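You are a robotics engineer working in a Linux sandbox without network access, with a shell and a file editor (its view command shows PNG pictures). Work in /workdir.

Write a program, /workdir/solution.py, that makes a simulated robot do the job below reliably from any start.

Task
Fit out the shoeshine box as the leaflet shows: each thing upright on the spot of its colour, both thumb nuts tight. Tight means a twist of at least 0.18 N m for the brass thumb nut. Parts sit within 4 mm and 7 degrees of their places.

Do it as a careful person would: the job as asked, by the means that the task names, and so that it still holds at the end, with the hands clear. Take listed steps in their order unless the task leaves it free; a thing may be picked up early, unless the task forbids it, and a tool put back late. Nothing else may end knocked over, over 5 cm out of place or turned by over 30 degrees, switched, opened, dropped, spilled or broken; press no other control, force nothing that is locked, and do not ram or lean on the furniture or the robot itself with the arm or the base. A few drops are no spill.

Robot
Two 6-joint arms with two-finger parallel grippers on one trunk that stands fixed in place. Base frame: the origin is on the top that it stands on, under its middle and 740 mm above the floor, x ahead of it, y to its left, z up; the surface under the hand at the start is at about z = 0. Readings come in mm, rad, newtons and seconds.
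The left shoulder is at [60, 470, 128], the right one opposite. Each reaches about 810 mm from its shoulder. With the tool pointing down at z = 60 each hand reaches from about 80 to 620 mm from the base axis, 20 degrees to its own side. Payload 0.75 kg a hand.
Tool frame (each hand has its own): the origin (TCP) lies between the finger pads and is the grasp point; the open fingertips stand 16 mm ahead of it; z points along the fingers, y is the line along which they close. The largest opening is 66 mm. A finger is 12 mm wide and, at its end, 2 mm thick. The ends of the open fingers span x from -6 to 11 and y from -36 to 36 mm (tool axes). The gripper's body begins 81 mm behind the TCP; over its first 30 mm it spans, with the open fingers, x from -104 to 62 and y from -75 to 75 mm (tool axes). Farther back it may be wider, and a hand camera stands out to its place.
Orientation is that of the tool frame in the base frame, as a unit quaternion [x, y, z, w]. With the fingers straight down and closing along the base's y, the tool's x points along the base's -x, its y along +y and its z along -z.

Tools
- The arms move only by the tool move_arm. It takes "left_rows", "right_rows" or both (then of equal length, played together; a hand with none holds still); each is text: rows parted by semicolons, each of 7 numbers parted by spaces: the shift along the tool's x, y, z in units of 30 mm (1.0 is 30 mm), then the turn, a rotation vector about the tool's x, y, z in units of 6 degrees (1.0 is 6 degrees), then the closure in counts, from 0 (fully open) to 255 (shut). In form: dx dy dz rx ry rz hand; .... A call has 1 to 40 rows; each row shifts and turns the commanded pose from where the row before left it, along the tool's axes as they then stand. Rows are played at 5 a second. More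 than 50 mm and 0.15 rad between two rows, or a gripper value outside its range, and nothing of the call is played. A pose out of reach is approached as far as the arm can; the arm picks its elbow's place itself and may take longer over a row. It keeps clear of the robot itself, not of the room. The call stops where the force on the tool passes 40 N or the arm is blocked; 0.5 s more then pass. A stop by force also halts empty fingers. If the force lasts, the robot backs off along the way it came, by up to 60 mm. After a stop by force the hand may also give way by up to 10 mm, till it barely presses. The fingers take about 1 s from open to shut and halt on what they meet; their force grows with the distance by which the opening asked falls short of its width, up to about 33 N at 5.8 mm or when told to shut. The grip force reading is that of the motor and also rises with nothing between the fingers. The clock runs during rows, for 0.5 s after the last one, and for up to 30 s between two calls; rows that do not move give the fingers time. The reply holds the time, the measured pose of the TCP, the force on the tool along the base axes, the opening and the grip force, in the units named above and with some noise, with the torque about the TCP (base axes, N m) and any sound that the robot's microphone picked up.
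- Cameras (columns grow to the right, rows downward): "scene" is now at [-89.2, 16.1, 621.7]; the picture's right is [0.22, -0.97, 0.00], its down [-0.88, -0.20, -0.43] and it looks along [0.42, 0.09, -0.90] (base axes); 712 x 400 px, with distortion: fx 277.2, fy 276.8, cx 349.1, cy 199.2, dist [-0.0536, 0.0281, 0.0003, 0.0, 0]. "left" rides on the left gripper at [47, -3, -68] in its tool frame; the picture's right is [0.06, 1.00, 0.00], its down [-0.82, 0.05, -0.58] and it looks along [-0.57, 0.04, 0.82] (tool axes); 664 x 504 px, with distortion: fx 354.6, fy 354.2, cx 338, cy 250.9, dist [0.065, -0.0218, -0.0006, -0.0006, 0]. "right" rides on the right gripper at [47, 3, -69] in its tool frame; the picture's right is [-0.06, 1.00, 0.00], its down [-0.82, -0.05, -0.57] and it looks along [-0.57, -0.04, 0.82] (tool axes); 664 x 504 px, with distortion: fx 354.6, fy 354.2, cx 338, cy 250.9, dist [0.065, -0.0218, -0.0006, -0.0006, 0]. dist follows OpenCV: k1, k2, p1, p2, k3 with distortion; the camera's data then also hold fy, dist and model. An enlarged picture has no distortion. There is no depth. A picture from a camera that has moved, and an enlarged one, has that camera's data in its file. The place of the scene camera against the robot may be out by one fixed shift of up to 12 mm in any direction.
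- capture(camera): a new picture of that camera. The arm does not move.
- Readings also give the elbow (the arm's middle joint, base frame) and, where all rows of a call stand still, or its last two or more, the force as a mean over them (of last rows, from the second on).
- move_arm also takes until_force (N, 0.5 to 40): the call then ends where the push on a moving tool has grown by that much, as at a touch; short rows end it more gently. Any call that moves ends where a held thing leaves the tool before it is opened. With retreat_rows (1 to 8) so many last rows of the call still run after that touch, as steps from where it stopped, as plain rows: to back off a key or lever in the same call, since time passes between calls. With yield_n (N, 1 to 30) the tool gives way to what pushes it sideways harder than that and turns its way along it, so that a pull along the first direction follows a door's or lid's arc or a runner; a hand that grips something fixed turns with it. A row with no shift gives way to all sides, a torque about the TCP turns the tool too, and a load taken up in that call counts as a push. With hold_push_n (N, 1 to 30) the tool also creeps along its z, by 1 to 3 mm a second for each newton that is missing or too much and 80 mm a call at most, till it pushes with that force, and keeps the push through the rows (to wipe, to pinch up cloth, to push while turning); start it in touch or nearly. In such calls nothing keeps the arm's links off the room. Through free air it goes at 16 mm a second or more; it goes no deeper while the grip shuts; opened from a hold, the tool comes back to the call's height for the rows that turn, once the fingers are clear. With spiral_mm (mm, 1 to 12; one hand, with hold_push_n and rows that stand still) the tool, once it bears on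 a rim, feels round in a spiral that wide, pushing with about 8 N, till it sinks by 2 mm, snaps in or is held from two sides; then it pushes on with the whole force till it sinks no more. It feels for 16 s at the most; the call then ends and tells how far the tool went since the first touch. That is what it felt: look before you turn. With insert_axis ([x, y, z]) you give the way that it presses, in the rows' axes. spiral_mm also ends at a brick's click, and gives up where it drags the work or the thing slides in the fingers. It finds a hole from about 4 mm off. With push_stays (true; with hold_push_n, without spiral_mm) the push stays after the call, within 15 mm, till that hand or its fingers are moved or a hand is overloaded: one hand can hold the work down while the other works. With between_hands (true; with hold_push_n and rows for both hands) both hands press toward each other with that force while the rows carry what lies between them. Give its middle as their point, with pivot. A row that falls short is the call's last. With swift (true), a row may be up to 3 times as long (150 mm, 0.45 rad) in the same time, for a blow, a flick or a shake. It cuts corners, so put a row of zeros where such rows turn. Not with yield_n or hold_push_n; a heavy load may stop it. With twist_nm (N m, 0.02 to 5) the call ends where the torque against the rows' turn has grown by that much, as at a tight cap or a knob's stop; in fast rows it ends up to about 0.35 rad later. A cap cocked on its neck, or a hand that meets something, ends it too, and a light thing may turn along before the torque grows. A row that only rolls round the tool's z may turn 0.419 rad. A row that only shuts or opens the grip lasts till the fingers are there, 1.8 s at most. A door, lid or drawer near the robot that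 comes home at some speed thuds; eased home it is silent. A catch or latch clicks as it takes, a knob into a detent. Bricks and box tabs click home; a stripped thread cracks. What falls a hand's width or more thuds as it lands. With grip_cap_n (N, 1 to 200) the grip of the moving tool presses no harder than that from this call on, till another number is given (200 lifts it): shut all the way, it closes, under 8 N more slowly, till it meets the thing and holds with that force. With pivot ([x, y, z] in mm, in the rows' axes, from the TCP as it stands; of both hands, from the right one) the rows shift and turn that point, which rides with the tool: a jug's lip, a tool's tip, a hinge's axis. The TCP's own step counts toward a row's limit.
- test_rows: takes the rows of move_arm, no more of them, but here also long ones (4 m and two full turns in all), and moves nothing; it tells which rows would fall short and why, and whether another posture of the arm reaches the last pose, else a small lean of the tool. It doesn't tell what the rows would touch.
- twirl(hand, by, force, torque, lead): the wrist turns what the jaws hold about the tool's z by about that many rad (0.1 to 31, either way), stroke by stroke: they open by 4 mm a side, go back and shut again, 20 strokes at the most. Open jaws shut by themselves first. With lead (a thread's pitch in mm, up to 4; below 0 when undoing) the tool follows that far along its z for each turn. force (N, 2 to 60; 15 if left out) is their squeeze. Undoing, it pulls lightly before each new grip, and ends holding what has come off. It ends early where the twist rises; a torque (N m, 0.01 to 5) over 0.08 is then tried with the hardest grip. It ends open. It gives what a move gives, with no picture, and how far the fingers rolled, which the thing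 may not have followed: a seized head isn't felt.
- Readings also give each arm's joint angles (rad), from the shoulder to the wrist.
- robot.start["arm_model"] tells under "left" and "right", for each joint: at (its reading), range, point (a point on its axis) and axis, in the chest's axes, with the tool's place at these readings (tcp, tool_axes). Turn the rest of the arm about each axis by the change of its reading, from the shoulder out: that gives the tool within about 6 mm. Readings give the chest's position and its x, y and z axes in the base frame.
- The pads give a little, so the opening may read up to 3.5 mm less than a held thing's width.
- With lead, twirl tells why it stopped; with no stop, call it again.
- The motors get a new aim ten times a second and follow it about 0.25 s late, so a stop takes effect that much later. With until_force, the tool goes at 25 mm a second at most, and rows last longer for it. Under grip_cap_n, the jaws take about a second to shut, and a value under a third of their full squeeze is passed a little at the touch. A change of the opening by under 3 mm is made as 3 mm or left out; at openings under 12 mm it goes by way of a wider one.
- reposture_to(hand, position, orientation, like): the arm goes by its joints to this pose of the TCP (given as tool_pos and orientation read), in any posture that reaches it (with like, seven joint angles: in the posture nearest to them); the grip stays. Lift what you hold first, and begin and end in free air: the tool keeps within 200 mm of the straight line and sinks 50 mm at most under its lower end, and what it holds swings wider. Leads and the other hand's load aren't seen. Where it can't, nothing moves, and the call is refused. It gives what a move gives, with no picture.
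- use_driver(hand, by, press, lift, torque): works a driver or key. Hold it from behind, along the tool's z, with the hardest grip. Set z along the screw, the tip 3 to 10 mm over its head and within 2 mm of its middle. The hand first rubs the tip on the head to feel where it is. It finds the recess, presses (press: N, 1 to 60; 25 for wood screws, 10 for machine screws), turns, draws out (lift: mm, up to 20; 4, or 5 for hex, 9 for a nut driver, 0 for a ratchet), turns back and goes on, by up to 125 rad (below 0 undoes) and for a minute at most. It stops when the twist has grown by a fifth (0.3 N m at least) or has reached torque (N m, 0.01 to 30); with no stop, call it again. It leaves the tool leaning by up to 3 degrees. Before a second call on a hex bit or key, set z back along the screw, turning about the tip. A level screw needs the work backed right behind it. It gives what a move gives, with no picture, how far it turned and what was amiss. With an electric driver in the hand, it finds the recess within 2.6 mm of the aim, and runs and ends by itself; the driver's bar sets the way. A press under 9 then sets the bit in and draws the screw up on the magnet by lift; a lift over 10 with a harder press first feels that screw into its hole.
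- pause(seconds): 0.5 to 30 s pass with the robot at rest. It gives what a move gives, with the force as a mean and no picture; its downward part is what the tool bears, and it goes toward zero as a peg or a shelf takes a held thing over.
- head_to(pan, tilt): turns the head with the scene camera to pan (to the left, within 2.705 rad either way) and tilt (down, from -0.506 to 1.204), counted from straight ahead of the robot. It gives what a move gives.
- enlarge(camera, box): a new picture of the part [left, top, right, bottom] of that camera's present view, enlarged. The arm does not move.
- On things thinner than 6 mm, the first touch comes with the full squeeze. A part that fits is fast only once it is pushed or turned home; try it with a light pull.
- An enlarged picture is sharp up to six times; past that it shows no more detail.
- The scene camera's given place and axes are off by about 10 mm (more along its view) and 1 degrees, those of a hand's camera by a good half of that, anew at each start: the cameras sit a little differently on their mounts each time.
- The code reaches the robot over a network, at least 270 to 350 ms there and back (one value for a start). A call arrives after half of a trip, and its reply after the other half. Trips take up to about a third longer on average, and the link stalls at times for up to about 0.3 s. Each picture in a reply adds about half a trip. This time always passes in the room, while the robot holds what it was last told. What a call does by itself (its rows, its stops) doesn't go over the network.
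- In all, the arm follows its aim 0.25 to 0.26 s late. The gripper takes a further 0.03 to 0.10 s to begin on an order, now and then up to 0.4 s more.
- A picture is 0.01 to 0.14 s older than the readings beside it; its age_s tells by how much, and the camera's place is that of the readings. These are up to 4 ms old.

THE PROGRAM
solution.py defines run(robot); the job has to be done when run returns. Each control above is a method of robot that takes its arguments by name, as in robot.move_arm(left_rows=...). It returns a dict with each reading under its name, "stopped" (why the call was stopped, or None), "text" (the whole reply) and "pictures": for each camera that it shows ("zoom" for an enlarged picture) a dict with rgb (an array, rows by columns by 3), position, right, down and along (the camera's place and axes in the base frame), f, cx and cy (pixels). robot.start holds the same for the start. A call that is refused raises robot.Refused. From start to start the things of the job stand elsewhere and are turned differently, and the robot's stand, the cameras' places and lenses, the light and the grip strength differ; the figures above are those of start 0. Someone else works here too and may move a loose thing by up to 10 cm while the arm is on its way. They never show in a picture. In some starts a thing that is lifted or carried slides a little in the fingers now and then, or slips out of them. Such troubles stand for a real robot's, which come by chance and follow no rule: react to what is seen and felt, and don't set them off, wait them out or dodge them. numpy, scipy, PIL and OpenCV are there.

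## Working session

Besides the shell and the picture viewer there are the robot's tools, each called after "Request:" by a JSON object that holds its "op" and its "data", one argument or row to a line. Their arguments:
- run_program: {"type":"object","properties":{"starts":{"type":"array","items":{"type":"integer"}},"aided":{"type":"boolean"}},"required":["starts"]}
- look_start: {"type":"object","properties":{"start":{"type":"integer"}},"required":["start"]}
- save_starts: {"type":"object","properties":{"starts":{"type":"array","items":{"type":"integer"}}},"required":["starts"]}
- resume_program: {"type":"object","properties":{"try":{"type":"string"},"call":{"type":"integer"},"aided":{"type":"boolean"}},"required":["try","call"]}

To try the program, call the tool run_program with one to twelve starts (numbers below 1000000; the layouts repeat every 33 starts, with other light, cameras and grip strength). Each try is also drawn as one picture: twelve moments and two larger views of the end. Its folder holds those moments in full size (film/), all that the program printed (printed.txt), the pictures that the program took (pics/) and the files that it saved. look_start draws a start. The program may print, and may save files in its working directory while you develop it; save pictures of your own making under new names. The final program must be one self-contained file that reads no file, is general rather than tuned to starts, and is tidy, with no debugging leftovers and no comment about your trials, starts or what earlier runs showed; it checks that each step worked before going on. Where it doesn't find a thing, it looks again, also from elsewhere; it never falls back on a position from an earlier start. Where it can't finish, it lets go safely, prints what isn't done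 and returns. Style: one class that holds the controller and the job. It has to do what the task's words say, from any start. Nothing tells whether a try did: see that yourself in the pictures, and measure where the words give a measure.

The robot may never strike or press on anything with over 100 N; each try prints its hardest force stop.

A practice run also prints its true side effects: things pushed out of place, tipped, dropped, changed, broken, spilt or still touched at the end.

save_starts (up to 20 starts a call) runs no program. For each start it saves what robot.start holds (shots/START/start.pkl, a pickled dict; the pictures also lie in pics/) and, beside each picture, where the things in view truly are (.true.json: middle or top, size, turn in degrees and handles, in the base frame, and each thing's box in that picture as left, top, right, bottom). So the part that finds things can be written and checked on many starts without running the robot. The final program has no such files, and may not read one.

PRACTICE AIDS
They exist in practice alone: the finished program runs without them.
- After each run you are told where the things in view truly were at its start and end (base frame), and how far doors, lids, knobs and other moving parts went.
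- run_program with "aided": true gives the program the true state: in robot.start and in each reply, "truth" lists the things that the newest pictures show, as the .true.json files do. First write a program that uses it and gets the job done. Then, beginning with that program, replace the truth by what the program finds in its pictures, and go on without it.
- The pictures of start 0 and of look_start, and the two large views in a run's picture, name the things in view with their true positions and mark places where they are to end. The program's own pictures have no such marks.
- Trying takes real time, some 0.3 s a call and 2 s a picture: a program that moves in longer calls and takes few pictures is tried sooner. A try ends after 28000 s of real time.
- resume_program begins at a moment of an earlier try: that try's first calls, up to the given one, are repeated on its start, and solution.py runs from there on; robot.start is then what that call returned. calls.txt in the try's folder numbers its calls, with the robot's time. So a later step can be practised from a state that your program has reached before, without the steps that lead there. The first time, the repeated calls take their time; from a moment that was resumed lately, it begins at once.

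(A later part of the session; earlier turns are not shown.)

```bash
cd /workdir/src; wc -l *.py; cat build.sh; cat p1_geometry.py
```

```text
   125 dbg.py
   497 p1_geometry.py
   278 p2_vision.py
   501 p4_control.py
   199 p5_plan.py
   406 p6_job.py
     4 p9_run.py
    25 t1.py
    20 t10.py
    28 t2.py
     2 t3.py
    39 t4.py
    38 t5.py
    23 t6.py
     6 t7.py
     6 t8.py
    15 t9.py
  2212 total
#!/bin/bash
# build.sh [test.py]: with a test file, a debug build; without, the final program
cd /workdir/src
if [ -n "$1" ]; then cat p[1-8]*.py dbg.py "$@" > ../solution.py; else cat p[1-9]*.py > ../solution.py; fi
python -m pyflakes ../solution.py 2>/dev/null | head; python -m py_compile ../solution.py
"""Fits out the shoeshine box as its leaflet shows.

Every thing has a small solid model whose edges are fitted to the pictures. One Kalman filter
joins these fits into the places of the things and the errors of the arms and cameras. Grasps
and paths are planned over a height map of the table. Lengths are in mm, angles in rad, and a
pose is a 4 x 4 matrix.
"""
import math
from collections import Counter
from contextlib import suppress
from functools import lru_cache
from itertools import product
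from types import SimpleNamespace

import cv2
import numpy as np
from scipy.spatial import ConvexHull
from scipy.spatial.transform import Rotation


# ---------------------------------------------------------------------------- poses

def shift(x=0.0, y=0.0, z=0.0):
    pose = np.eye(4)
    pose[:3, 3] = x, y, z
    return pose


def turn(x=0.0, y=0.0, z=0.0):
    pose = np.eye(4)
    pose[:3, :3] = cv2.Rodrigues(np.array([x, y, z], float))[0]
    return pose


def twist(six):
    """The pose with this shift and rotation vector."""
    pose = turn(*six[3:])
    pose[:3, 3] = six[:3]
    return pose


def untwist(pose):
    return np.r_[pose[:3, 3], Rotation.from_matrix(pose[:3, :3]).as_rotvec()]


def inverse(pose):
    back = np.eye(4)
    back[:3, :3] = pose[:3, :3].T
    back[:3, 3] = -pose[:3, :3].T @ pose[:3, 3]
    return back


def apply(pose, points):
    return np.asarray(points) @ pose[:3, :3].T + pose[:3, 3]


def slerp(start, end, share):
    return start @ twist(share * untwist(inverse(start) @ end))


def yaw_of(pose):
    return math.atan2(pose[1, 0], pose[0, 0])


def tilt_of(pose):
    return math.acos(np.clip(pose[2, 2], -1, 1))


def level(pose, z):
    """The upright pose at the same place and heading, at height z."""
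    return shift(pose[0, 3], pose[1, 3], z) @ turn(z=yaw_of(pose))


# ---------------------------------------------------------------------------- solids

COLOURS = dict(
    table=(150, 147, 137), dark=(95, 58, 40), floor=(150, 118, 80), light=(150, 112, 65),
    brass=(160, 120, 25), blue=(35, 80, 170), white=(195, 197, 210), yellow=(180, 145, 25),
    black=(70, 70, 77), red=(165, 40, 40), green=(45, 115, 55), sole=(38, 68, 62),
    shade=(75, 56, 32), hole=(25, 18, 14), bore=(150, 112, 25), robot=(54, 54, 58),
    rib=(40, 40, 42), paper=(190, 190, 195))
# Against the table, as logarithms: red less green, blue less green, least and most lightness.
TINTS = dict(
    red=(0.95, 0.08, -1.0, -0.3), green=(-0.6, -0.38, -1.0, -0.35), blue=(-0.55, 0.6, -1.0, -0.2),
    yellow=(0.16, -0.85, -0.9, 0.25), black=(-0.04, 0.12, -1.5, -0.6), white=(-0.03, 0.09, -0.1, 0.4),
    dark=(0.27, -0.12, -1.3, -0.45), light=(0.19, -0.27, -1.0, -0.1), sole=(-0.36, 0.02, -1.3, -0.7),
    paper=(-0.025, 0.075, 0.1, 0.4), table=(0, 0, -0.45, 0.06))


def solid(corners, colour, lines=(), rings=(), cone=None):
    """A convex body, with the lines, rings and round side that a camera may see as edges."""
    corners = np.array(corners, float)
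    planes = np.unique(ConvexHull(corners).equations.round(6), axis=0)
    faces = planes[:, :3].copy()
    if cone:
        faces[:, 0], faces[:, 1] = np.hypot(faces[:, 0], faces[:, 1]), 0
    middle = (corners.min(0) + corners.max(0)) / 2
    return SimpleNamespace(
        corners=corners, planes=planes, faces=faces, colour=COLOURS[colour], middle=middle,
        radius=np.linalg.norm(corners - middle, axis=1).max(), frame=np.eye(4),
        lines=[(corners[i], corners[j]) for i, j in lines], rings=rings, cone=cone)


def block(xs, ys, zs, colour):
    lines = [(i, i | bit) for i in range(8) for bit in (1, 2, 4) if not i & bit]
    return solid(list(product(xs, ys, zs)), colour, lines)


def cone(low, high, colour, x=0.0, y=0.0, rings=(0, 1), side=True):
    """An upright cone between two circles, each given as (radius, height)."""
    around = np.arange(32) * np.pi / 16
    circles = [(x, y, *low), (x, y, *high)]
    corners = [(x + 1.002 * r * np.cos(a), y + 1.002 * r * np.sin(a), z)
               for r, z in (low, high) for a in around]
    body = solid(corners, colour, rings=[circles[i] for i in rings], cone=circles)
    body.cone = circles if side else None
    return body


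def disc(radius, z, colour, x=0.0, y=0.0):
    return cone((radius, z), (radius, z + 0.05), colour, x, y, rings=(1,), side=False)


def wedge(corners, colour, lines=()):
    """A wedge that rises from its first corner to its third, cut into steps for the height map."""
    body = solid(corners, colour, lines)
    (low, y, foot), (high, _, top) = corners[0], corners[2]
    back = body.corners[:, 0].min()
    body.steps = [np.array(list(product((low + (high - low) * k / 20, back), (-y, y),
                                        [foot + (top - foot) * (k + 1) / 20]))) for k in range(20)]
    return body


def moved(body, pose):
    """A body at another pose; its lines, rings and round side stay in its own frame."""
    return SimpleNamespace(**dict(
        vars(body), corners=apply(pose, body.corners), planes=body.planes @ inverse(pose),
        faces=body.faces @ pose[:3, :3].T, middle=apply(pose, body.middle), frame=pose @ body.frame))


def skin(solids, spacing, facing):
    """Points over those faces of the solids that do not look away from a direction."""
    points = []
    for body in solids:
        hull = ConvexHull(body.corners)
        for a, b, c in body.corners[hull.simplices[hull.equations[:, :3] @ facing > -0.3]]:
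            n = int(max(np.linalg.norm([b - a, c - a, c - b], axis=1)) / spacing * 1.5) + 1
            i, j = np.nonzero(np.add.outer(np.arange(n + 1), np.arange(n + 1)) <= n)
            points.append(a + np.outer(i / n, b - a) + np.outer(j / n, c - a))
    points = np.vstack(points)
    thinned = points[np.unique(np.round(points / spacing), axis=0, return_index=True)[1]]
    return np.vstack([thinned] + [body.corners for body in solids if len(body.corners) < 20])


# ---------------------------------------------------------------------------- the things

FLOOR, RIM, POST_TOP, STUD_TOP, STUD_X, SLOT_X = 12.0, 46.0, 122.0, 147.0, 126.0, 39.0
BAR_TOP = POST_TOP + 12
FINGERTIP, PADS = shift(3.6, 0, 15.8), shift(3.6, 0, 8)
LEANS = (-0.45, -0.22, 0, 0.17, 0.34, 0.51, 0.68)
STEEP_LEANS = (-0.68, -0.5, -0.3, 0, 0.3, 0.65, 0.89)
SPOTS = dict(blue=(-79, 35), white=(0, 35), yellow=(79, 35),
             black=(-79, -35), red=(0, -35), green=(79, -35))
SOLE = [(-84, 0), (-80.2, 11.3), (-67.4, 19.3), (-51.7, 21), (-26.3, 18.4), (0, 18.3),
        (25.7, 27.6), (43.9, 30.3), (61.3, 30.2), (74.8, 25.6), (82.5, 17), (84.8, 8.5),
        (74.4, -8.6), (62.3, -19.4), (42.9, -29.2), (26.2, -30.3), (-24.5, -23.1), (-66, -19.7),
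        (-79.8, -12.1)]


def box_solids():
    solids = [block((-116, 116), (-68, 68), (4, FLOOR), "floor")]
    for s in (-1, 1):
        solids += [block((-124, 124), (68 * s, 76 * s), (4, RIM), "dark"),
                   block((116 * s, 124 * s), (-68, 68), (4, RIM), "dark"),
                   block((116 * s, 135.8 * s), (-19.8, 19.8), (FLOOR, POST_TOP), "dark"),
                   cone((4, POST_TOP), (4, STUD_TOP), "brass", STUD_X * s, rings=(), side=False)]
        for t in (-1, 1):
            solids.append(block((110 * s, 116 * s), (2.9 * t, 6.9 * t), (FLOOR, 42), "dark"))
            solids += [block((x + 2.9 * t, x + 6.9 * t), (62 * s, 68 * s), (FLOOR, 42), "dark")
                       for x in (-SLOT_X, SLOT_X)]
    return solids + [disc(22, FLOOR, colour, *spot) for colour, spot in SPOTS.items()]


def holder_solids():
    return [block((-50, 50), (-45, 45), (0, 12), "dark")] + [
        block((-45, 45), (y + 4.2 * s, y + 8.2 * s), (12, 26), "dark")
        for y in (-35, 0, 35) for s in (-1, 1)]


def divider_solids(upper, lower):
    """A divider from its upper and lower stretches; the walls of an upper notch lie in shade."""
    walls = [x for xs in upper for x in xs][1:-1]
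    return ([block(xs, (-2.5, 2.5), (22, 44), "light") for xs in upper]
            + [block(xs, (-2.5, 2.5), (0, 22), "light") for xs in lower]
            + [solid(block((x - 0.02, x + 0.02), (-2.48, 2.48), (22, 43.98), "shade").corners,
                     "shade") for x in walls])


def bottle_solids(colour):
    return [cone((20, 0), (20, 69.5), colour), cone((20, 69.5), (10, 79), colour, rings=()),
            cone((12.7, 80), (12.7, 94.8), colour)]


def jar_solids(colour):
    """The side of the lowest part is left out, as its pale label hardly shows against the table."""
    return [cone((23, 0), (23, 23), colour, rings=(0,), side=False),
            cone((23, 23), (23, 32), colour, rings=()),
            cone((23, 32), (20.5, 40), colour, rings=(), side=False),
            cone((22.3, 40), (22.3, 55.6), colour)]


def brush_solids():
    return [cone((16, 0), (15, 17), "black", rings=(), side=False),
            cone((17, 17), (17, 27.3), "yellow"),
            cone((17, 27.3), (8, 33), "yellow", rings=(), side=False),
            cone((8, 33), (8, 60), "yellow", rings=()),
            cone((8, 60), (10.2, 75), "yellow", rings=(1,))]


def nut_solids():
    return [cone((9, 0), (9, 5.4), "brass", rings=(0,), side=False), disc(4.2, -0.05, "bore"),
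            cone((15.15, 5.4), (15, 16), "brass"), disc(4.2, 16, "bore")]


def bar_solids():
    solids = [block((-140, 140), (-15.9, 15.9), (0, 12), "dark")]
    for s in (-1, 1):
        solids += [disc(4.65, 12, "hole", STUD_X * s),
                   cone((4, 12), (3.4, 23), "light", 35 * s, rings=(), side=False)]
    return solids


def footrest_solids():
    solids = []
    for part in ([16, 17, 18, 0, 1, 2, 3, 4], [4, 5, 15, 16], list(range(5, 16))):
        n = len(part)
        lines = [(i + k, (i + 1) % n + k) for i in range(n) for k in (0, n)
                 if (part[(i + 1) % n] - part[i]) % len(SOLE) == 1]
        solids.append(solid([(*SOLE[i], z) for z in (0, 12) for i in part], "sole", lines))
    return (solids + [disc(4.3, 12, "hole", x) for x in (-35, 35)]
            + [block((-49.9, -43.1), (-17.8, 17.8), (12, 21.6), "rib")]
            + [block((x - 2, x + 2), (-12.1, 20), (12, 13), "rib") for x in (8, 18, 48, 58)])


def leaflet_solids():
    corners = [(x, y, z) for y in (-210, 210) for x, z in ((0, 0), (-193, 0), (-153, 265))]
    return [wedge(corners, "paper", [(0, 3), (2, 5), (0, 2), (3, 5)])]


def rings(*circles, x=0.0, y=0.0):
    """Eight points on each level circle, given as (radius, height)."""
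    return [(x + radius * math.cos(a), y + radius * math.sin(a), z)
            for radius, z in circles for a in np.arange(8) * np.pi / 4]


def on_sheet(*rows):
    """Points on the leaflet, from rows of (height along the sheet, places across it)."""
    return [(-up / 2, y, 0.866 * up) for up, ys in rows for y in ys]


def abreast(*rows):
    """Points to both sides of a round thing's axis, from rows of (distance, height)."""
    return [(0, side * y, z) for y, z in rows for side in (-1, 1)]


def kind(solids, marks, symmetry=1, width=0.0, tip=0.0, offsets=(0,), seats=(), gates=(),
         hangs=False, leans=LEANS):
    """What is known of a sort of thing.

    marks: colours, each with points that show it and points that do not;
    symmetry: how many turns about its upright leave it the same (24 stands for round);
    width, tip, offsets: its width in the grip, the fingertips' height and their places along it;
    seats: its places in the box; gates: heights over the seat where it may catch on the way in;
    hangs: whether it is gripped above its middle, so that it hangs upright;
    leans: how the fingers may lean when they grip it.
    """
    flips = (0,) if symmetry > 1 and seats else (0, np.pi)
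    return SimpleNamespace(
        solids=solids, width=width, tip=tip, seats=seats, gates=gates,
        hangs=hangs, give=np.array([1, 1, 1, 1, 0.15 if hangs else 1, 1]),
        marks=[(colour, list(inside), list(outside)) for colour, inside, outside in marks],
        grasps=[shift(offset, 0, tip) @ turn(z=flip)
                @ shift(6 * math.sin(lean), 0, 5 * abs(math.sin(lean))) @ turn(y=np.pi - lean)
                @ inverse(FINGERTIP) for offset, lean, flip in product(offsets, leans, flips)],
        turns=[turn(z=2 * np.pi * k / symmetry) for k in range(symmetry)], round=symmetry > 2,
        top=max(body.corners[:, 2].max() for body in solids),
        skin=skin(solids, 5, (0, 0, -1)) if width else None, rest=np.eye(4), falls=[], righted=None)


def may_fall(sort, angle, height, middle, offsets, **marks):
    """Adds a way in which a round thing may come to lie, a quarter turn on from the last one.

    It is then tipped by an angle, and the point of its axis at middle lies at a height.
    """
    rest = shift(z=height) @ turn(y=angle) @ shift(z=-middle)
    marks = [(colour, *(apply(rest, abreast(*rows)) for rows in pair)) for colour, pair in marks.items()]
    fall = kind([moved(body, rest) for body in sort.solids], marks, 24 if angle == np.pi else 1,
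                sort.width, max(2.5, height - 8), offsets, leans=STEEP_LEANS)
    fall.rest, fall.righted = rest, [sort, *sort.falls][-1]
    sort.falls.append(fall)
    return sort


def cell_kind(solids, colour, inside, outside, width, tip):
    return kind(solids, [(colour, rings(*inside), rings(*outside))], 24, width, tip,
                seats=[shift(*SPOTS[colour], FLOOR)], gates=(44,), hangs=True)


def bottle_kind(colour):
    sort = cell_kind(bottle_solids(colour), colour, [(6, 95), (15, 74)], [(21, 95), (28, 74)], 40, 54)
    return may_fall(sort, np.pi / 2, 20, 45, (-18, 0, 14),
                    anything=(product([12], (8, 25, 42, 60)), [(0, -22), *product([33], (10, 35, 60))]),
                    **{colour: ([(10, 73), (5, 83), (5, 91)], [(24, 88), (0, 118)])})


def jar_kind(colour):
    sort = cell_kind(jar_solids(colour), colour, [(6, 56), (16, 56)], [(30, 56)], 44.6, 41)
    return may_fall(sort, np.pi / 2, 23, 28, (-10, 20),
                    anything=(product([14], (5, 18)), [(37, 12), (0, -24)]),
                    **{colour: (product((5, 14), (34, 50)), [(37, 45), (0, 80), (5, 12)])})


def brush_kind():
    sort = cell_kind(brush_solids(), "yellow", [(4, 75), (3, 52), (12, 30)], [(18, 75), (25, 30)], 18, 52)
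    return may_fall(sort, np.pi / 2 + 0.14, 13, 54, (-6, 8),
                    yellow=([(11, 22), (2, 36), (2, 50), (3, 70)], [(18, 55), (0, 92)]),
                    anything=([(9, 5), (9, 12)], [(28, 8)]))


def nut_kind():
    sort = kind(nut_solids(), [("yellow", rings((10, 16)), rings((22, 16)))], 24, 29.5, 4, (-3.3, 2),
                [shift(x, 0, BAR_TOP) for x in (-STUD_X, STUD_X)], (13,))
    may_fall(sort, np.pi / 2, 15, 10.7, (0,), yellow=([(3, 10.7), (9, 10.7)], [(26, 10.7), (0, -14), (0, 34)]))
    return may_fall(sort, np.pi, 5.3, 10.7, (0,), yellow=([(3, 5.4), (10, 5.4)], [(22, 5.4)]))


def divider_kind(upper, lower, offsets, seats, gates):
    end = upper[-1][1]
    marks = [("light", product(np.linspace(8 - end, end - 8, 8), [0], (30, 40)),
              product((-end - 10, end + 10), [0], (30, 40)))]
    return kind(divider_solids(upper, lower), marks, 2, 5, 23, offsets, seats, gates)


SHORT_DIVIDER = divider_kind(
    [(-67, 67)], [(-67, -3), (3, 67)], (-55, -42, -33, -24),
    [shift(x, 0, FLOOR) @ turn(z=np.pi / 2) for x in (-SLOT_X, SLOT_X)], (44, 31, 22))
NUT = nut_kind()
KINDS = {
    "box": kind(box_solids(), [(colour, rings((10, FLOOR), x=x, y=y), ())
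                               for colour, (x, y) in SPOTS.items()]
                + [("dark", product(range(-100, 101, 40), (-72, 72), [RIM]), ())]),
    "leaflet": kind(leaflet_solids(), [(
        "paper", on_sheet((292, (60, 120, 200)), (245, (-135, -35, 80)), (150, (-125, 55)),
                          *[(up, (-201, -25, 15, 201)) for up in (14, 45, 75)]),
        on_sheet((45, (-220, -130, -70, 60, 140, 220)), (210, (-220, -150, -50, 50, 150, 220)),
                 (-10, (-190, 0, 190)), (314, (-190, 0, 190))))]),
    "holder": kind(holder_solids(), [("dark", product((-40, 0, 40), (-42, -18, 18, 42), [16]),
                                      rings((80, 16)))], 2),
    "long divider": divider_kind([(-115, -42.2), (-35.8, 35.8), (42.2, 115)], [(-115, 115)],
                                 (-60, -15, 0, 15, 60), [shift(z=FLOOR)], (30,)),
    "short divider 1": SHORT_DIVIDER,
    "short divider 2": SHORT_DIVIDER,
    "brush": brush_kind(),
    "white bottle": bottle_kind("white"),
    "blue bottle": bottle_kind("blue"),
    "green jar": jar_kind("green"),
    "red jar": jar_kind("red"),
    "black jar": jar_kind("black"),
    "bar": kind(bar_solids(), [("dark", product(range(-132, 133, 24), (-9, 9), [12]),
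                                [*product((-150, 150), (-9, 0, 9), [12]),
                                 *product((-120, -40, 40, 120), (-26, 26), [12])])],
                2, 32, 3, (-122, -60, -15, 0, 15, 60, 122), [shift(z=POST_TOP)], (25,)),
    "nut 1": NUT,
    "nut 2": NUT,
    "footrest": kind(footrest_solids(), [("sole", [(0.92 * x, 0.7 * y, 12) for x, y in SOLE],
                                          [(1.1 * x, 1.4 * y, 12) for x, y in SOLE])],
                     1, 43, 3, (-14,), [shift(z=BAR_TOP)], (11,)),
}
IN_HOLDER = {"long divider": shift(0, 35, 12), "short divider 1": shift(0, 0, 12),
             "short divider 2": shift(0, -35, 12)}
STEPS = [name for name in KINDS if KINDS[name].seats]
PLAINEST_FIRST = ("box", "leaflet", "holder", "bar", "footrest", "blue bottle", "green jar",
                  "red jar", "black jar", "brush", "white bottle", "nut 1", "nut 2")


# ---------------------------------------------------------------------------- the robot

HANDS = ("left", "right")
UPPER_ARM, FOREARM, WRIST = 305.9, 300.0, 199.7
LOWEST = np.array([-2.9, -1.5, 0.28, -1.6, 0.2, -2.95])
HIGHEST = np.array([2.9, 1.38, 2.8, 1.6, 2.14, 2.95])
LEVERS = np.array([600, 600, 450, 250, 250, 250])
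CLOSURES = ((0, 5.6, 9.9, 22.1, 34.9, 49.9, 66), (255, 235, 215, 170, 120, 60, 0))
HAND_BODY = [block((-38, 30), (-76, 76), (-110, -81), "robot"),
             block((38, 62), (-14, 14), (-100, -71), "robot"),
             block((-114, -38), (-24, 24), (-140, -92), "robot"),
             block((-40, 32), (-32, 32), (-225, -110), "robot")]
LINK = [block((-33, 33), (-33, 33), (-20, 310), "robot")]
UPPER_ARM_BACK = [(-85, y, 300) for y in (-25, 25)]
FOREARM_UNDERSIDE = [(35, y, z) for y in (-30, 0, 30) for z in range(150, 320, 15)]
ARM_BASE = [solid(apply(turn(z=np.pi / 8), rings((108, 0), (108, 11))), "robot"),
            cone((74, 11), (74, 78), "robot"), cone((52, 78), (52, 165), "robot"),
            block((-210, -60), (-55, 55), (0, 70), "robot")]
# By height, how near to the axis of its base the robot lets a hand come.
KEEP_OUT = ((15, 30, 98, 102), (107, 115, 115, 0))
POLE = [cone((56, 0), (56, 20), "robot"), cone((40, 20), (40, 130), "robot"),
        wedge([(x, y, z) for y in (-32, 32) for x, z in ((25, 130), (-40, 130), (-210, 560))],
              "robot")]


def links(shoulder, joints):
    """The frames of upper arm, forearm and tool; the z of each runs along its link."""
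    waist, lift, elbow, roll, pitch, spin = joints
    upper = shift(*shoulder) @ turn(z=waist) @ turn(y=lift)
    fore = upper @ shift(z=UPPER_ARM) @ turn(y=elbow)
    tool = fore @ shift(z=FOREARM) @ turn(z=roll) @ turn(y=pitch) @ turn(z=spin) @ shift(z=WRIST)
    return upper, fore, tool


def joints_for(shoulder, tool):
    """The joints, elbow up, that give this pose; beyond reach, those of the stretched arm."""
    x, y, z = tool[:3, 3] - WRIST * tool[:3, 2] - shoulder
    out = math.hypot(x, y)
    bend = (out * out + z * z - UPPER_ARM ** 2 - FOREARM ** 2) / (2 * UPPER_ARM * FOREARM)
    elbow = math.acos(max(-1.0, min(1.0, bend)))
    waist = math.atan2(y, x)
    lift = math.atan2(out, z) - math.atan2(FOREARM * math.sin(elbow),
                                           UPPER_ARM + FOREARM * math.cos(elbow))
    rest = (turn(z=waist) @ turn(y=lift + elbow)).T @ tool
    return np.array([waist, lift, elbow, math.atan2(rest[1, 2], rest[0, 2]),
                     math.acos(max(-1.0, min(1.0, rest[2, 2]))),
                     math.atan2(rest[2, 1], -rest[2, 0])])


def joint_errors(errors, joints):
    """How far the joints stand from their readings: offsets, and give under the arm's weight."""
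    upper, fore = math.sin(joints[1]), math.sin(joints[1] + joints[2])
    hand = math.sin(joints[1] + joints[2] + joints[4])
    return errors[:6] + (0, errors[6] * upper + errors[7] * fore, errors[8] * fore, 0,
                         errors[9] * hand, 0)


@lru_cache(maxsize=64)
def finger_solids(opening):
    sections = [((-1.35, 8.6), (-0.1, 1.5), 15.8), ((-19, 18.3), (4.9, 23.5), -33),
                ((-27, 26), (7.2, 27), -55), ((-27, 28), (9.7, 27), -81)]
    return [solid([(x, s * (opening / 2 + y), z) for xs, ys, z in sections
                   for x, y in product(xs, ys)], "robot", [(0, 2), (2, 3), (0, 4), (3, 7)])
            for s in (-1, 1)]


@lru_cache(maxsize=64)
def hand_skin(opening):
    return np.vstack([skin(finger_solids(opening), 3.5, (0, 0, 1)), skin(HAND_BODY, 7, (0, 0, 1))])


# ---------------------------------------------------------------------------- height map

MAP_CORNER, MAP_CELL, MAP_SHAPE = np.array([-260, -860]), 2.0, (860, 540)
MARGINS = (2, 4, 8, 14, 26, 40)
TABLE_NEAR, TABLE_WIDTH, RACK_CORNER = -80, 1260, (-765, 35)


def height_maps(bodies, edges):
    """How high things stand over each cell of the table, grown by each of the margins.

    A wall rises at the table's far edge, and a rack stands off the near end of its left edge;
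    edges tells where these two are.
    """
    heights = np.full(MAP_SHAPE, -50, np.float32)
    parts = [apply(pose, corners) for pose, solids in bodies for body in solids
             for corners in getattr(body, "steps", [body.corners])]
    for corners in sorted(parts, key=lambda corners: corners[:, 2].max()):
        cells = np.round((corners[:, :2] - MAP_CORNER) / MAP_CELL).astype(np.int32)
        cv2.fillConvexPoly(heights, cv2.convexHull(cells), float(corners[:, 2].max()))
    wall, rack = (edges + [(0, 0), RACK_CORNER] - MAP_CORNER) // int(MAP_CELL)
    heights[:, wall[0]:] = heights[rack[1]:, :rack[0]] = 1000
    sizes = [2 * int(margin / MAP_CELL) + 1 for margin in MARGINS]
    return [cv2.dilate(heights, cv2.getStructuringElement(cv2.MORPH_ELLIPSE, (size, size)))
            + margin * (0.7 + margin / 100) for size, margin in zip(sizes, MARGINS)]


def clearance(maps, points, floor):
    """The widest margin that all points keep; 0 if they touch a thing or are under floor."""
    if points[:, 2].min() < floor:
        return 0
    cells = ((points[:, :2] - MAP_CORNER) / MAP_CELL + 0.5).astype(int)
    index = np.ravel_multi_index((cells[:, 1], cells[:, 0]), MAP_SHAPE, mode="clip")
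    heights = points[:, 2]
    for margin, grown in zip(MARGINS[::-1], maps[::-1]):
        near = heights < grown.take(index)
        if not near.any():
            return margin
        index, heights = index[near], heights[near]
    return 0
```

```bash
cd /workdir/src; cat p2_vision.py
```

```text
# ---------------------------------------------------------------------------- fitting edges

def camera_pose(picture):
    pose = shift(*picture["position"])
    left, _, right = np.linalg.svd(np.c_[picture["right"], picture["down"], picture["along"]])
    pose[:3, :3] = left @ right
    return pose


def make_view(camera, picture):
    """A picture without distortion, with its camera's data."""
    rgb = np.asarray(picture["rgb"])
    focal = np.array([picture["f"], picture.get("fy", picture["f"])])
    centre = np.array([picture["cx"], picture["cy"]])
    valid = np.ones(rgb.shape[:2], np.uint8)
    if "dist" in picture:
        lens = np.array([[focal[0], 0, centre[0]], [0, focal[1], centre[1]], [0, 0, 1]])
        grid = cv2.initUndistortRectifyMap(lens, np.asarray(picture["dist"], float), None, lens,
                                           rgb.shape[1::-1], cv2.CV_32FC1)
        rgb = cv2.remap(rgb, *grid, cv2.INTER_CUBIC, borderMode=cv2.BORDER_REPLICATE)
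        valid = cv2.remap(valid, *grid, cv2.INTER_NEAREST)
    return SimpleNamespace(
        camera=camera, pose=camera_pose(picture), focal=focal, centre=centre, rgb=rgb, slopes={},
        image=cv2.GaussianBlur(rgb.astype(np.float32) / 20, (0, 0), 0.7),
        valid=cv2.erode(valid, np.ones((9, 9)), borderValue=0))


def project(view, points):
    return points[..., :2] / np.maximum(points[..., 2:], 1.0) * view.focal + view.centre


def sample(image, pixels):
    """The image at a two-dimensional array of pixel places; 0 outside."""
    return cv2.remap(image, np.clip(pixels, -9, 9999).astype(np.float32), None, cv2.INTER_LINEAR)


def cast(view, bodies, pixels):
    """Depth, colour, slant and plane of the nearest solid's face behind each pixel."""
    rays = np.c_[(pixels - view.centre) / view.focal, np.ones(len(pixels))]
    units = rays / np.linalg.norm(rays, axis=1, keepdims=True)
    depth, face, plane = np.full(len(rays), 1e6), np.zeros((len(rays), 3)), np.ones((len(rays), 4))
    colour = np.tile(np.array(COLOURS["table"], float), (len(rays), 1))
    for pose, solids in bodies:
        eye = inverse(pose)[:3, 3]
        for body in solids:
            middle = apply(pose, body.middle)
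            index = np.nonzero(middle @ middle - (units @ middle) ** 2 < body.radius ** 2 + 0.1)[0]
            if not len(index):
                continue
            slope = rays[index] @ (pose[:3, :3] @ body.planes[:, :3].T) + 1e-12
            meet = -(body.planes[:, :3] @ eye + body.planes[:, 3]) / slope
            entry = np.where(slope < 0, meet, -1e9)
            near = entry.max(1)
            hit = (near < np.where(slope > 0, meet, 1e9).min(1)) & (near > 1) & (near < depth[index])
            index, met = index[hit], entry[hit].argmax(1)
            depth[index], colour[index] = near[hit], body.colour
            face[index] = body.faces[met] @ pose[:3, :3].T
            plane[index] = body.planes[met] @ inverse(pose)
    return depth, colour, face, plane


def edge_points(body, eye, spacing):
    """Points along a solid's edges as seen from eye, and the edges' directions there."""
    eye, lines = apply(inverse(body.frame), eye), list(body.lines)
    points, tangents = [np.zeros((0, 3))], [np.zeros((0, 3))]
    if body.cone:
        (x, y, r0, z0), (_, _, r1, z1) = body.cone
        radius = r0 + (r1 - r0) * (eye[2] - z0) / (z1 - z0)
        spread = math.acos(np.clip(radius / (math.hypot(eye[0] - x, eye[1] - y) + 1e-6), -1, 1))
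        for a in math.atan2(eye[1] - y, eye[0] - x) + np.array([-spread, spread]):
            out = np.array([math.cos(a), math.sin(a), 0])
            lines.append(((x, y, z0) + r0 * out, (x, y, z1) + r1 * out))
    for start, end in lines:
        length = np.linalg.norm(end - start)
        n = max(2, int(length / spacing))
        points.append(start + np.outer((np.arange(n) + 0.5) / n, end - start))
        tangents.append(np.tile((end - start) / length, (n, 1)))
    for x, y, radius, z in body.rings:
        a = np.linspace(0, 2 * np.pi, max(16, int(2 * np.pi * radius / spacing)), False)
        points.append(np.c_[x + radius * np.cos(a), y + radius * np.sin(a), 0 * a + z])
        tangents.append(np.c_[-np.sin(a), np.cos(a), 0 * a])
    return apply(body.frame, np.vstack(points)), np.vstack(tangents) @ body.frame[:3, :3].T


def visible_edges(view, pose, solids, others):
    """The edge points that the camera should see, with their normals and changes of colour."""
    eye = inverse(pose)[:3, 3]
    spacing = min(6 * np.linalg.norm(eye) / view.focal[0], 6)
    points, tangents = map(np.vstack, zip(*(edge_points(body, eye, spacing) for body in solids)))
    seen = apply(pose, points)
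    pixels = project(view, seen)
    along = project(view, seen + 0.1 * tangents @ pose[:3, :3].T) - pixels
    length = np.linalg.norm(along, axis=1)
    size = np.maximum(seen[:, 2], 1) / view.focal[0]
    keep = (seen[:, 2] > 15) & (length * size > 0.025) & (sample(view.valid, pixels[None])[0] > 0)
    points, pixels, size, seen = points[keep], pixels[keep], size[keep], seen[keep]
    normals = along[keep, ::-1] * (-1, 1) / length[keep, None]
    close = np.maximum(0.45, 0.12 / size)
    across = np.array([-close - 1.4, -close, close, close + 1.4])[..., None] * normals
    depth, colour, face, plane = [part.reshape(4, len(points), *part.shape[1:]) for part in cast(
        view, [(pose, solids)] + others, (pixels + across).reshape(-1, 2))]
    flush = np.abs((plane[..., :3] * seen).sum(2) + plane[..., 3]) < 0.05
    depth = np.where(flush, 0, depth - seen[:, 2])

    def same(i, j):
        return ((np.abs(colour[i] - colour[j]).sum(1) < 1)
                & (np.linalg.norm(face[i] - face[j], axis=1) < 0.5)
                & (np.abs(depth[i] - depth[j]) < 3 + 15 * size))

    keep = ((np.minimum(depth[1], depth[2]) > -5 - 3 * size)
            & (np.maximum(depth[1], depth[2]) > -1 - 2 * size)
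            & ~same(1, 2) & same(0, 1) & same(2, 3))
    before, after = colour[0, keep], colour[3, keep]
    changes = np.array([1.25 * after + 20 - 0.8 * before, 0.8 * after - 1.25 * before - 20])
    return SimpleNamespace(points=points[keep], normals=normals[keep], size=size[keep],
                           changes=changes / np.linalg.norm(changes, axis=2, keepdims=True),
                           weight=np.where(np.linalg.norm(after - before, axis=1) > 30, 1, 0.35))


def edge_strength(slope, changes):
    """0 to 1: how well a colour slope across an edge agrees with it, whichever side is lit."""
    steep = np.linalg.norm(slope, axis=-1) + 1e-6
    agree = np.maximum((slope * changes[0]).sum(-1), (slope * changes[1]).sum(-1)) / steep
    return np.clip(0.1 + agree, 0, 1) * steep ** 2 / (steep ** 2 + 0.05)


def match_edges(view, pixels, edges, spread):
    """For each edge point, how far along its normal the picture has an edge, and how good."""
    reach = int(2 * spread + 1)
    line = pixels[:, None] + np.arange(-reach - 2, reach + 3)[:, None] * edges.normals[:, None]
    along = edges.normals[:, None, ::-1] * (-1, 1)
    profile = sum(sample(view.image, line + step * along) for step in (-1.5, 0, 1.5)) / 3
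    slope = (profile[:, 2:] - profile[:, :-2]) / 2
    steep = np.linalg.norm(slope, axis=2)
    before, here, after = steep[:, :-2], steep[:, 1:-1], steep[:, 2:]
    bend = np.minimum(before - 2 * here + after, -1e-6)
    offset = np.arange(-reach, reach + 1) + np.clip((before - after) / (2 * bend), -0.5, 0.5)
    good = edge_strength(slope[:, 1:-1], edges.changes[:, :, None]) * (here >= before) * (here > after)
    best = (good * np.exp(-0.5 * (offset / spread) ** 2)).argmax(1)
    rows = np.arange(len(best))
    return offset[rows, best], good[rows, best]


def edge_jacobian(view, pose, edges):
    """How each edge point moves along its normal, in pixels, when the thing shifts and turns."""
    seen = apply(pose, edges.points)
    flat = edges.normals * view.focal / seen[:, 2:]
    push = np.c_[flat, -(flat * seen[:, :2]).sum(1) / seen[:, 2]] @ pose[:3, :3]
    return np.c_[push, np.cross(edges.points, push)]


def blurred_slopes(view, blur):
    if blur not in view.slopes:
        soft = cv2.GaussianBlur(view.image, (0, 0), blur) * (blur / 2)
        view.slopes[blur] = [cv2.Sobel(soft, cv2.CV_32F, *axis, ksize=1) / 2
                             for axis in ((1, 0), (0, 1))]
    return view.slopes[blur]


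def importance(jacobian, edges, known):
    """Each edge point's part in a score: more for the few that alone tell of some motion."""
    spread = np.linalg.inv((jacobian.T * edges.weight) @ jacobian + 4 * known)
    leverage = edges.weight * ((jacobian @ spread) * jacobian).sum(1)
    return (leverage / leverage.sum() + edges.weight / edges.weight.sum()) / 2


def search(view, pose, edges, prior):
    """The move within the prior that best lays the edges on the picture, from coarse to fine."""
    jacobian = edge_jacobian(view, pose, edges)
    spread = math.sqrt(((jacobian @ prior) * jacobian).sum(1).mean())
    if spread < 1.5:
        return np.zeros(6)
    random = np.random.default_rng(0)
    known, stiff = np.linalg.inv(prior), jacobian.T @ jacobian / len(jacobian)
    some = np.searchsorted(importance(jacobian, edges, known).cumsum(), (np.arange(150) + 0.5) / 150)
    some, weight = np.unique(some, return_counts=True)
    normals, weight = edges.normals[some], weight / 150
    moves = random.multivariate_normal(np.zeros(6), 2 * prior, 1500)
    for blur in [b for b in (12, 8, 5, 3.5, 2.5) if b < 0.6 * spread] + [2, 1.5]:
        turned = edges.points[some] @ Rotation.from_rotvec(moves[:, 3:]).as_matrix().swapaxes(1, 2)
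        pixels = project(view, apply(pose, turned + moves[:, None, :3]))
        slope = sum(sample(image, pixels) * normals[:, [axis]]
                    for axis, image in enumerate(blurred_slopes(view, blur)))
        score = (edge_strength(slope / 2, edges.changes[:, some]) @ weight
                 - 0.003 * ((moves @ known) * moves).sum(1))
        best = moves[np.argsort(-score)[:30]]
        jitter = np.linalg.inv(known + 3 * stiff / blur ** 2)
        moves = np.vstack([best, best.repeat(20, 0)
                           + random.multivariate_normal(np.zeros(6), jitter, 600, "ignore")])
    return moves[0]


def track(view, pose, solids, prior, others):
    """Fits a thing near pose. others(move) gives the bodies around it, in the camera's frame.

    Gives its move, the covariance of that and the share of its edges that were found;
    or None if too little of it is in view.
    """
    move, known = np.zeros(6), np.linalg.inv(prior)
    for stage, spread in enumerate((0, 2.5, 2, 1.5, 1.2, 1)):
        if stage in (0, 1, 4):
            edges = visible_edges(view, pose @ twist(move), solids, others(move))
            if edges.weight.sum() < 10:
                return None
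        if not spread:
            move = search(view, pose, edges, prior)
            continue
        now = pose @ twist(move)
        miss, good = match_edges(view, project(view, apply(now, edges.points)), edges, spread)
        jacobian, step = edge_jacobian(view, now, edges), np.zeros(6)
        noise = np.hypot(0.4, 0.12 / edges.size)
        trust = np.clip(1.5 * good - 0.25, 0, 1) * edges.weight / noise ** 2 / max(1, len(good) / 60)
        for _ in range(4):
            weight = trust / (1 + ((miss - jacobian @ step) / (1.4 * spread * noise)) ** 2)
            information = (jacobian.T * weight) @ jacobian + known
            step = np.linalg.solve(information, (jacobian.T * weight) @ miss - known @ move)
        move = move + step
    edges.found = (good > 0.2) & (np.abs(miss - jacobian @ step) < 2.5 * noise)
    return SimpleNamespace(move=move, covariance=np.linalg.inv(information), edges=edges,
                           share=edges.found @ importance(jacobian, edges, known),
                           surprise=math.sqrt(move @ known @ move))


# ---------------------------------------------------------------------------- finding colours

def tints(view, table):
    """Each pixel's tint against that of the table, which most of these pixels show."""
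    logs, size = np.log(view.image * 20 + 6), np.array(view.rgb.shape[1::-1])

    def terms(pixels):
        u, v = np.moveaxis(pixels / size - 0.5, -1, 0)
        return np.stack([u ** 0, u, v, u * u, u * v, v * v], -1)

    values, basis = sample(logs, table[None])[0], terms(table)
    light = np.outer(np.eye(6)[0], np.median(values, 0))
    for _ in range(6):
        weighted = basis.T / (1 + (np.linalg.norm(values - basis @ light, axis=1) / 0.12) ** 4)
        light = np.linalg.solve(weighted @ basis + np.diag([0] + [0.3] * 5), weighted @ values)
    red, green, blue = np.moveaxis(logs - terms(np.indices(size).T) @ light, -1, 0)
    return np.dstack([red - green, blue - green, (red + green + blue) / 3]).astype(np.float32)


def likeness(tint, colour):
    """0 to 1: how well tints agree with a colour, which gloss may have made paler."""
    if colour == "anything":
        return 1 - likeness(tint, "table")
    hue, lightness = np.array(TINTS[colour][:2]), TINTS[colour][2:]
    fullness = np.clip(tint[..., :2] @ hue / (hue @ hue + 1e-9), 0.65, 1.25)
    miss = np.linalg.norm(tint[..., :2] - fullness[..., None] * hue, axis=-1)
    beyond = tint[..., 2] - np.clip(tint[..., 2], *lightness)
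    return np.exp(-0.5 * ((miss / (0.03 + 0.1 * np.linalg.norm(hue))) ** 2 + (beyond / 0.1) ** 2))


def best_places(marks, symmetry, shows, taken):
    """The poses, best first and with their scores, at which marks fall on their colours.

    shows(colour, z) and taken are maps of the table, as fine as every second cell of a height map.
    """
    cell = 2 * MAP_CELL
    yaws = np.arange(1 if symmetry > 2 else 120 // symmetry) * np.pi / 60
    scores = np.zeros((len(yaws), *taken.shape), np.float32)
    for colour, inside, outside in marks:
        for points, weight in ((inside, 1.0), (outside, -0.6)):
            for x, y, z in points:
                layer = (shows(colour, round(z)) - 2 * taken * (weight > 0)) * weight
                layer = (layer / len(points) / len(marks)).astype(np.float32)
                for score, place in zip(scores, complex(x, y) * np.exp(1j * yaws) / cell):
                    score += np.roll(layer, (-round(place.imag), -round(place.real)), (0, 1))
    places = []
    while len(places) < 5 and scores.max() > 0.3:
        k, row, column = np.unravel_index(scores.argmax(), scores.shape)
        places.append((scores.max(), shift(*MAP_CORNER + cell * np.array([column, row]))
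                       @ turn(z=yaws[k])))
        alike = np.cos((yaws - yaws[k]) * symmetry) > 0.5
        scores[alike, max(0, row - 7):row + 8, max(0, column - 7):column + 8] = 0
    return places
```

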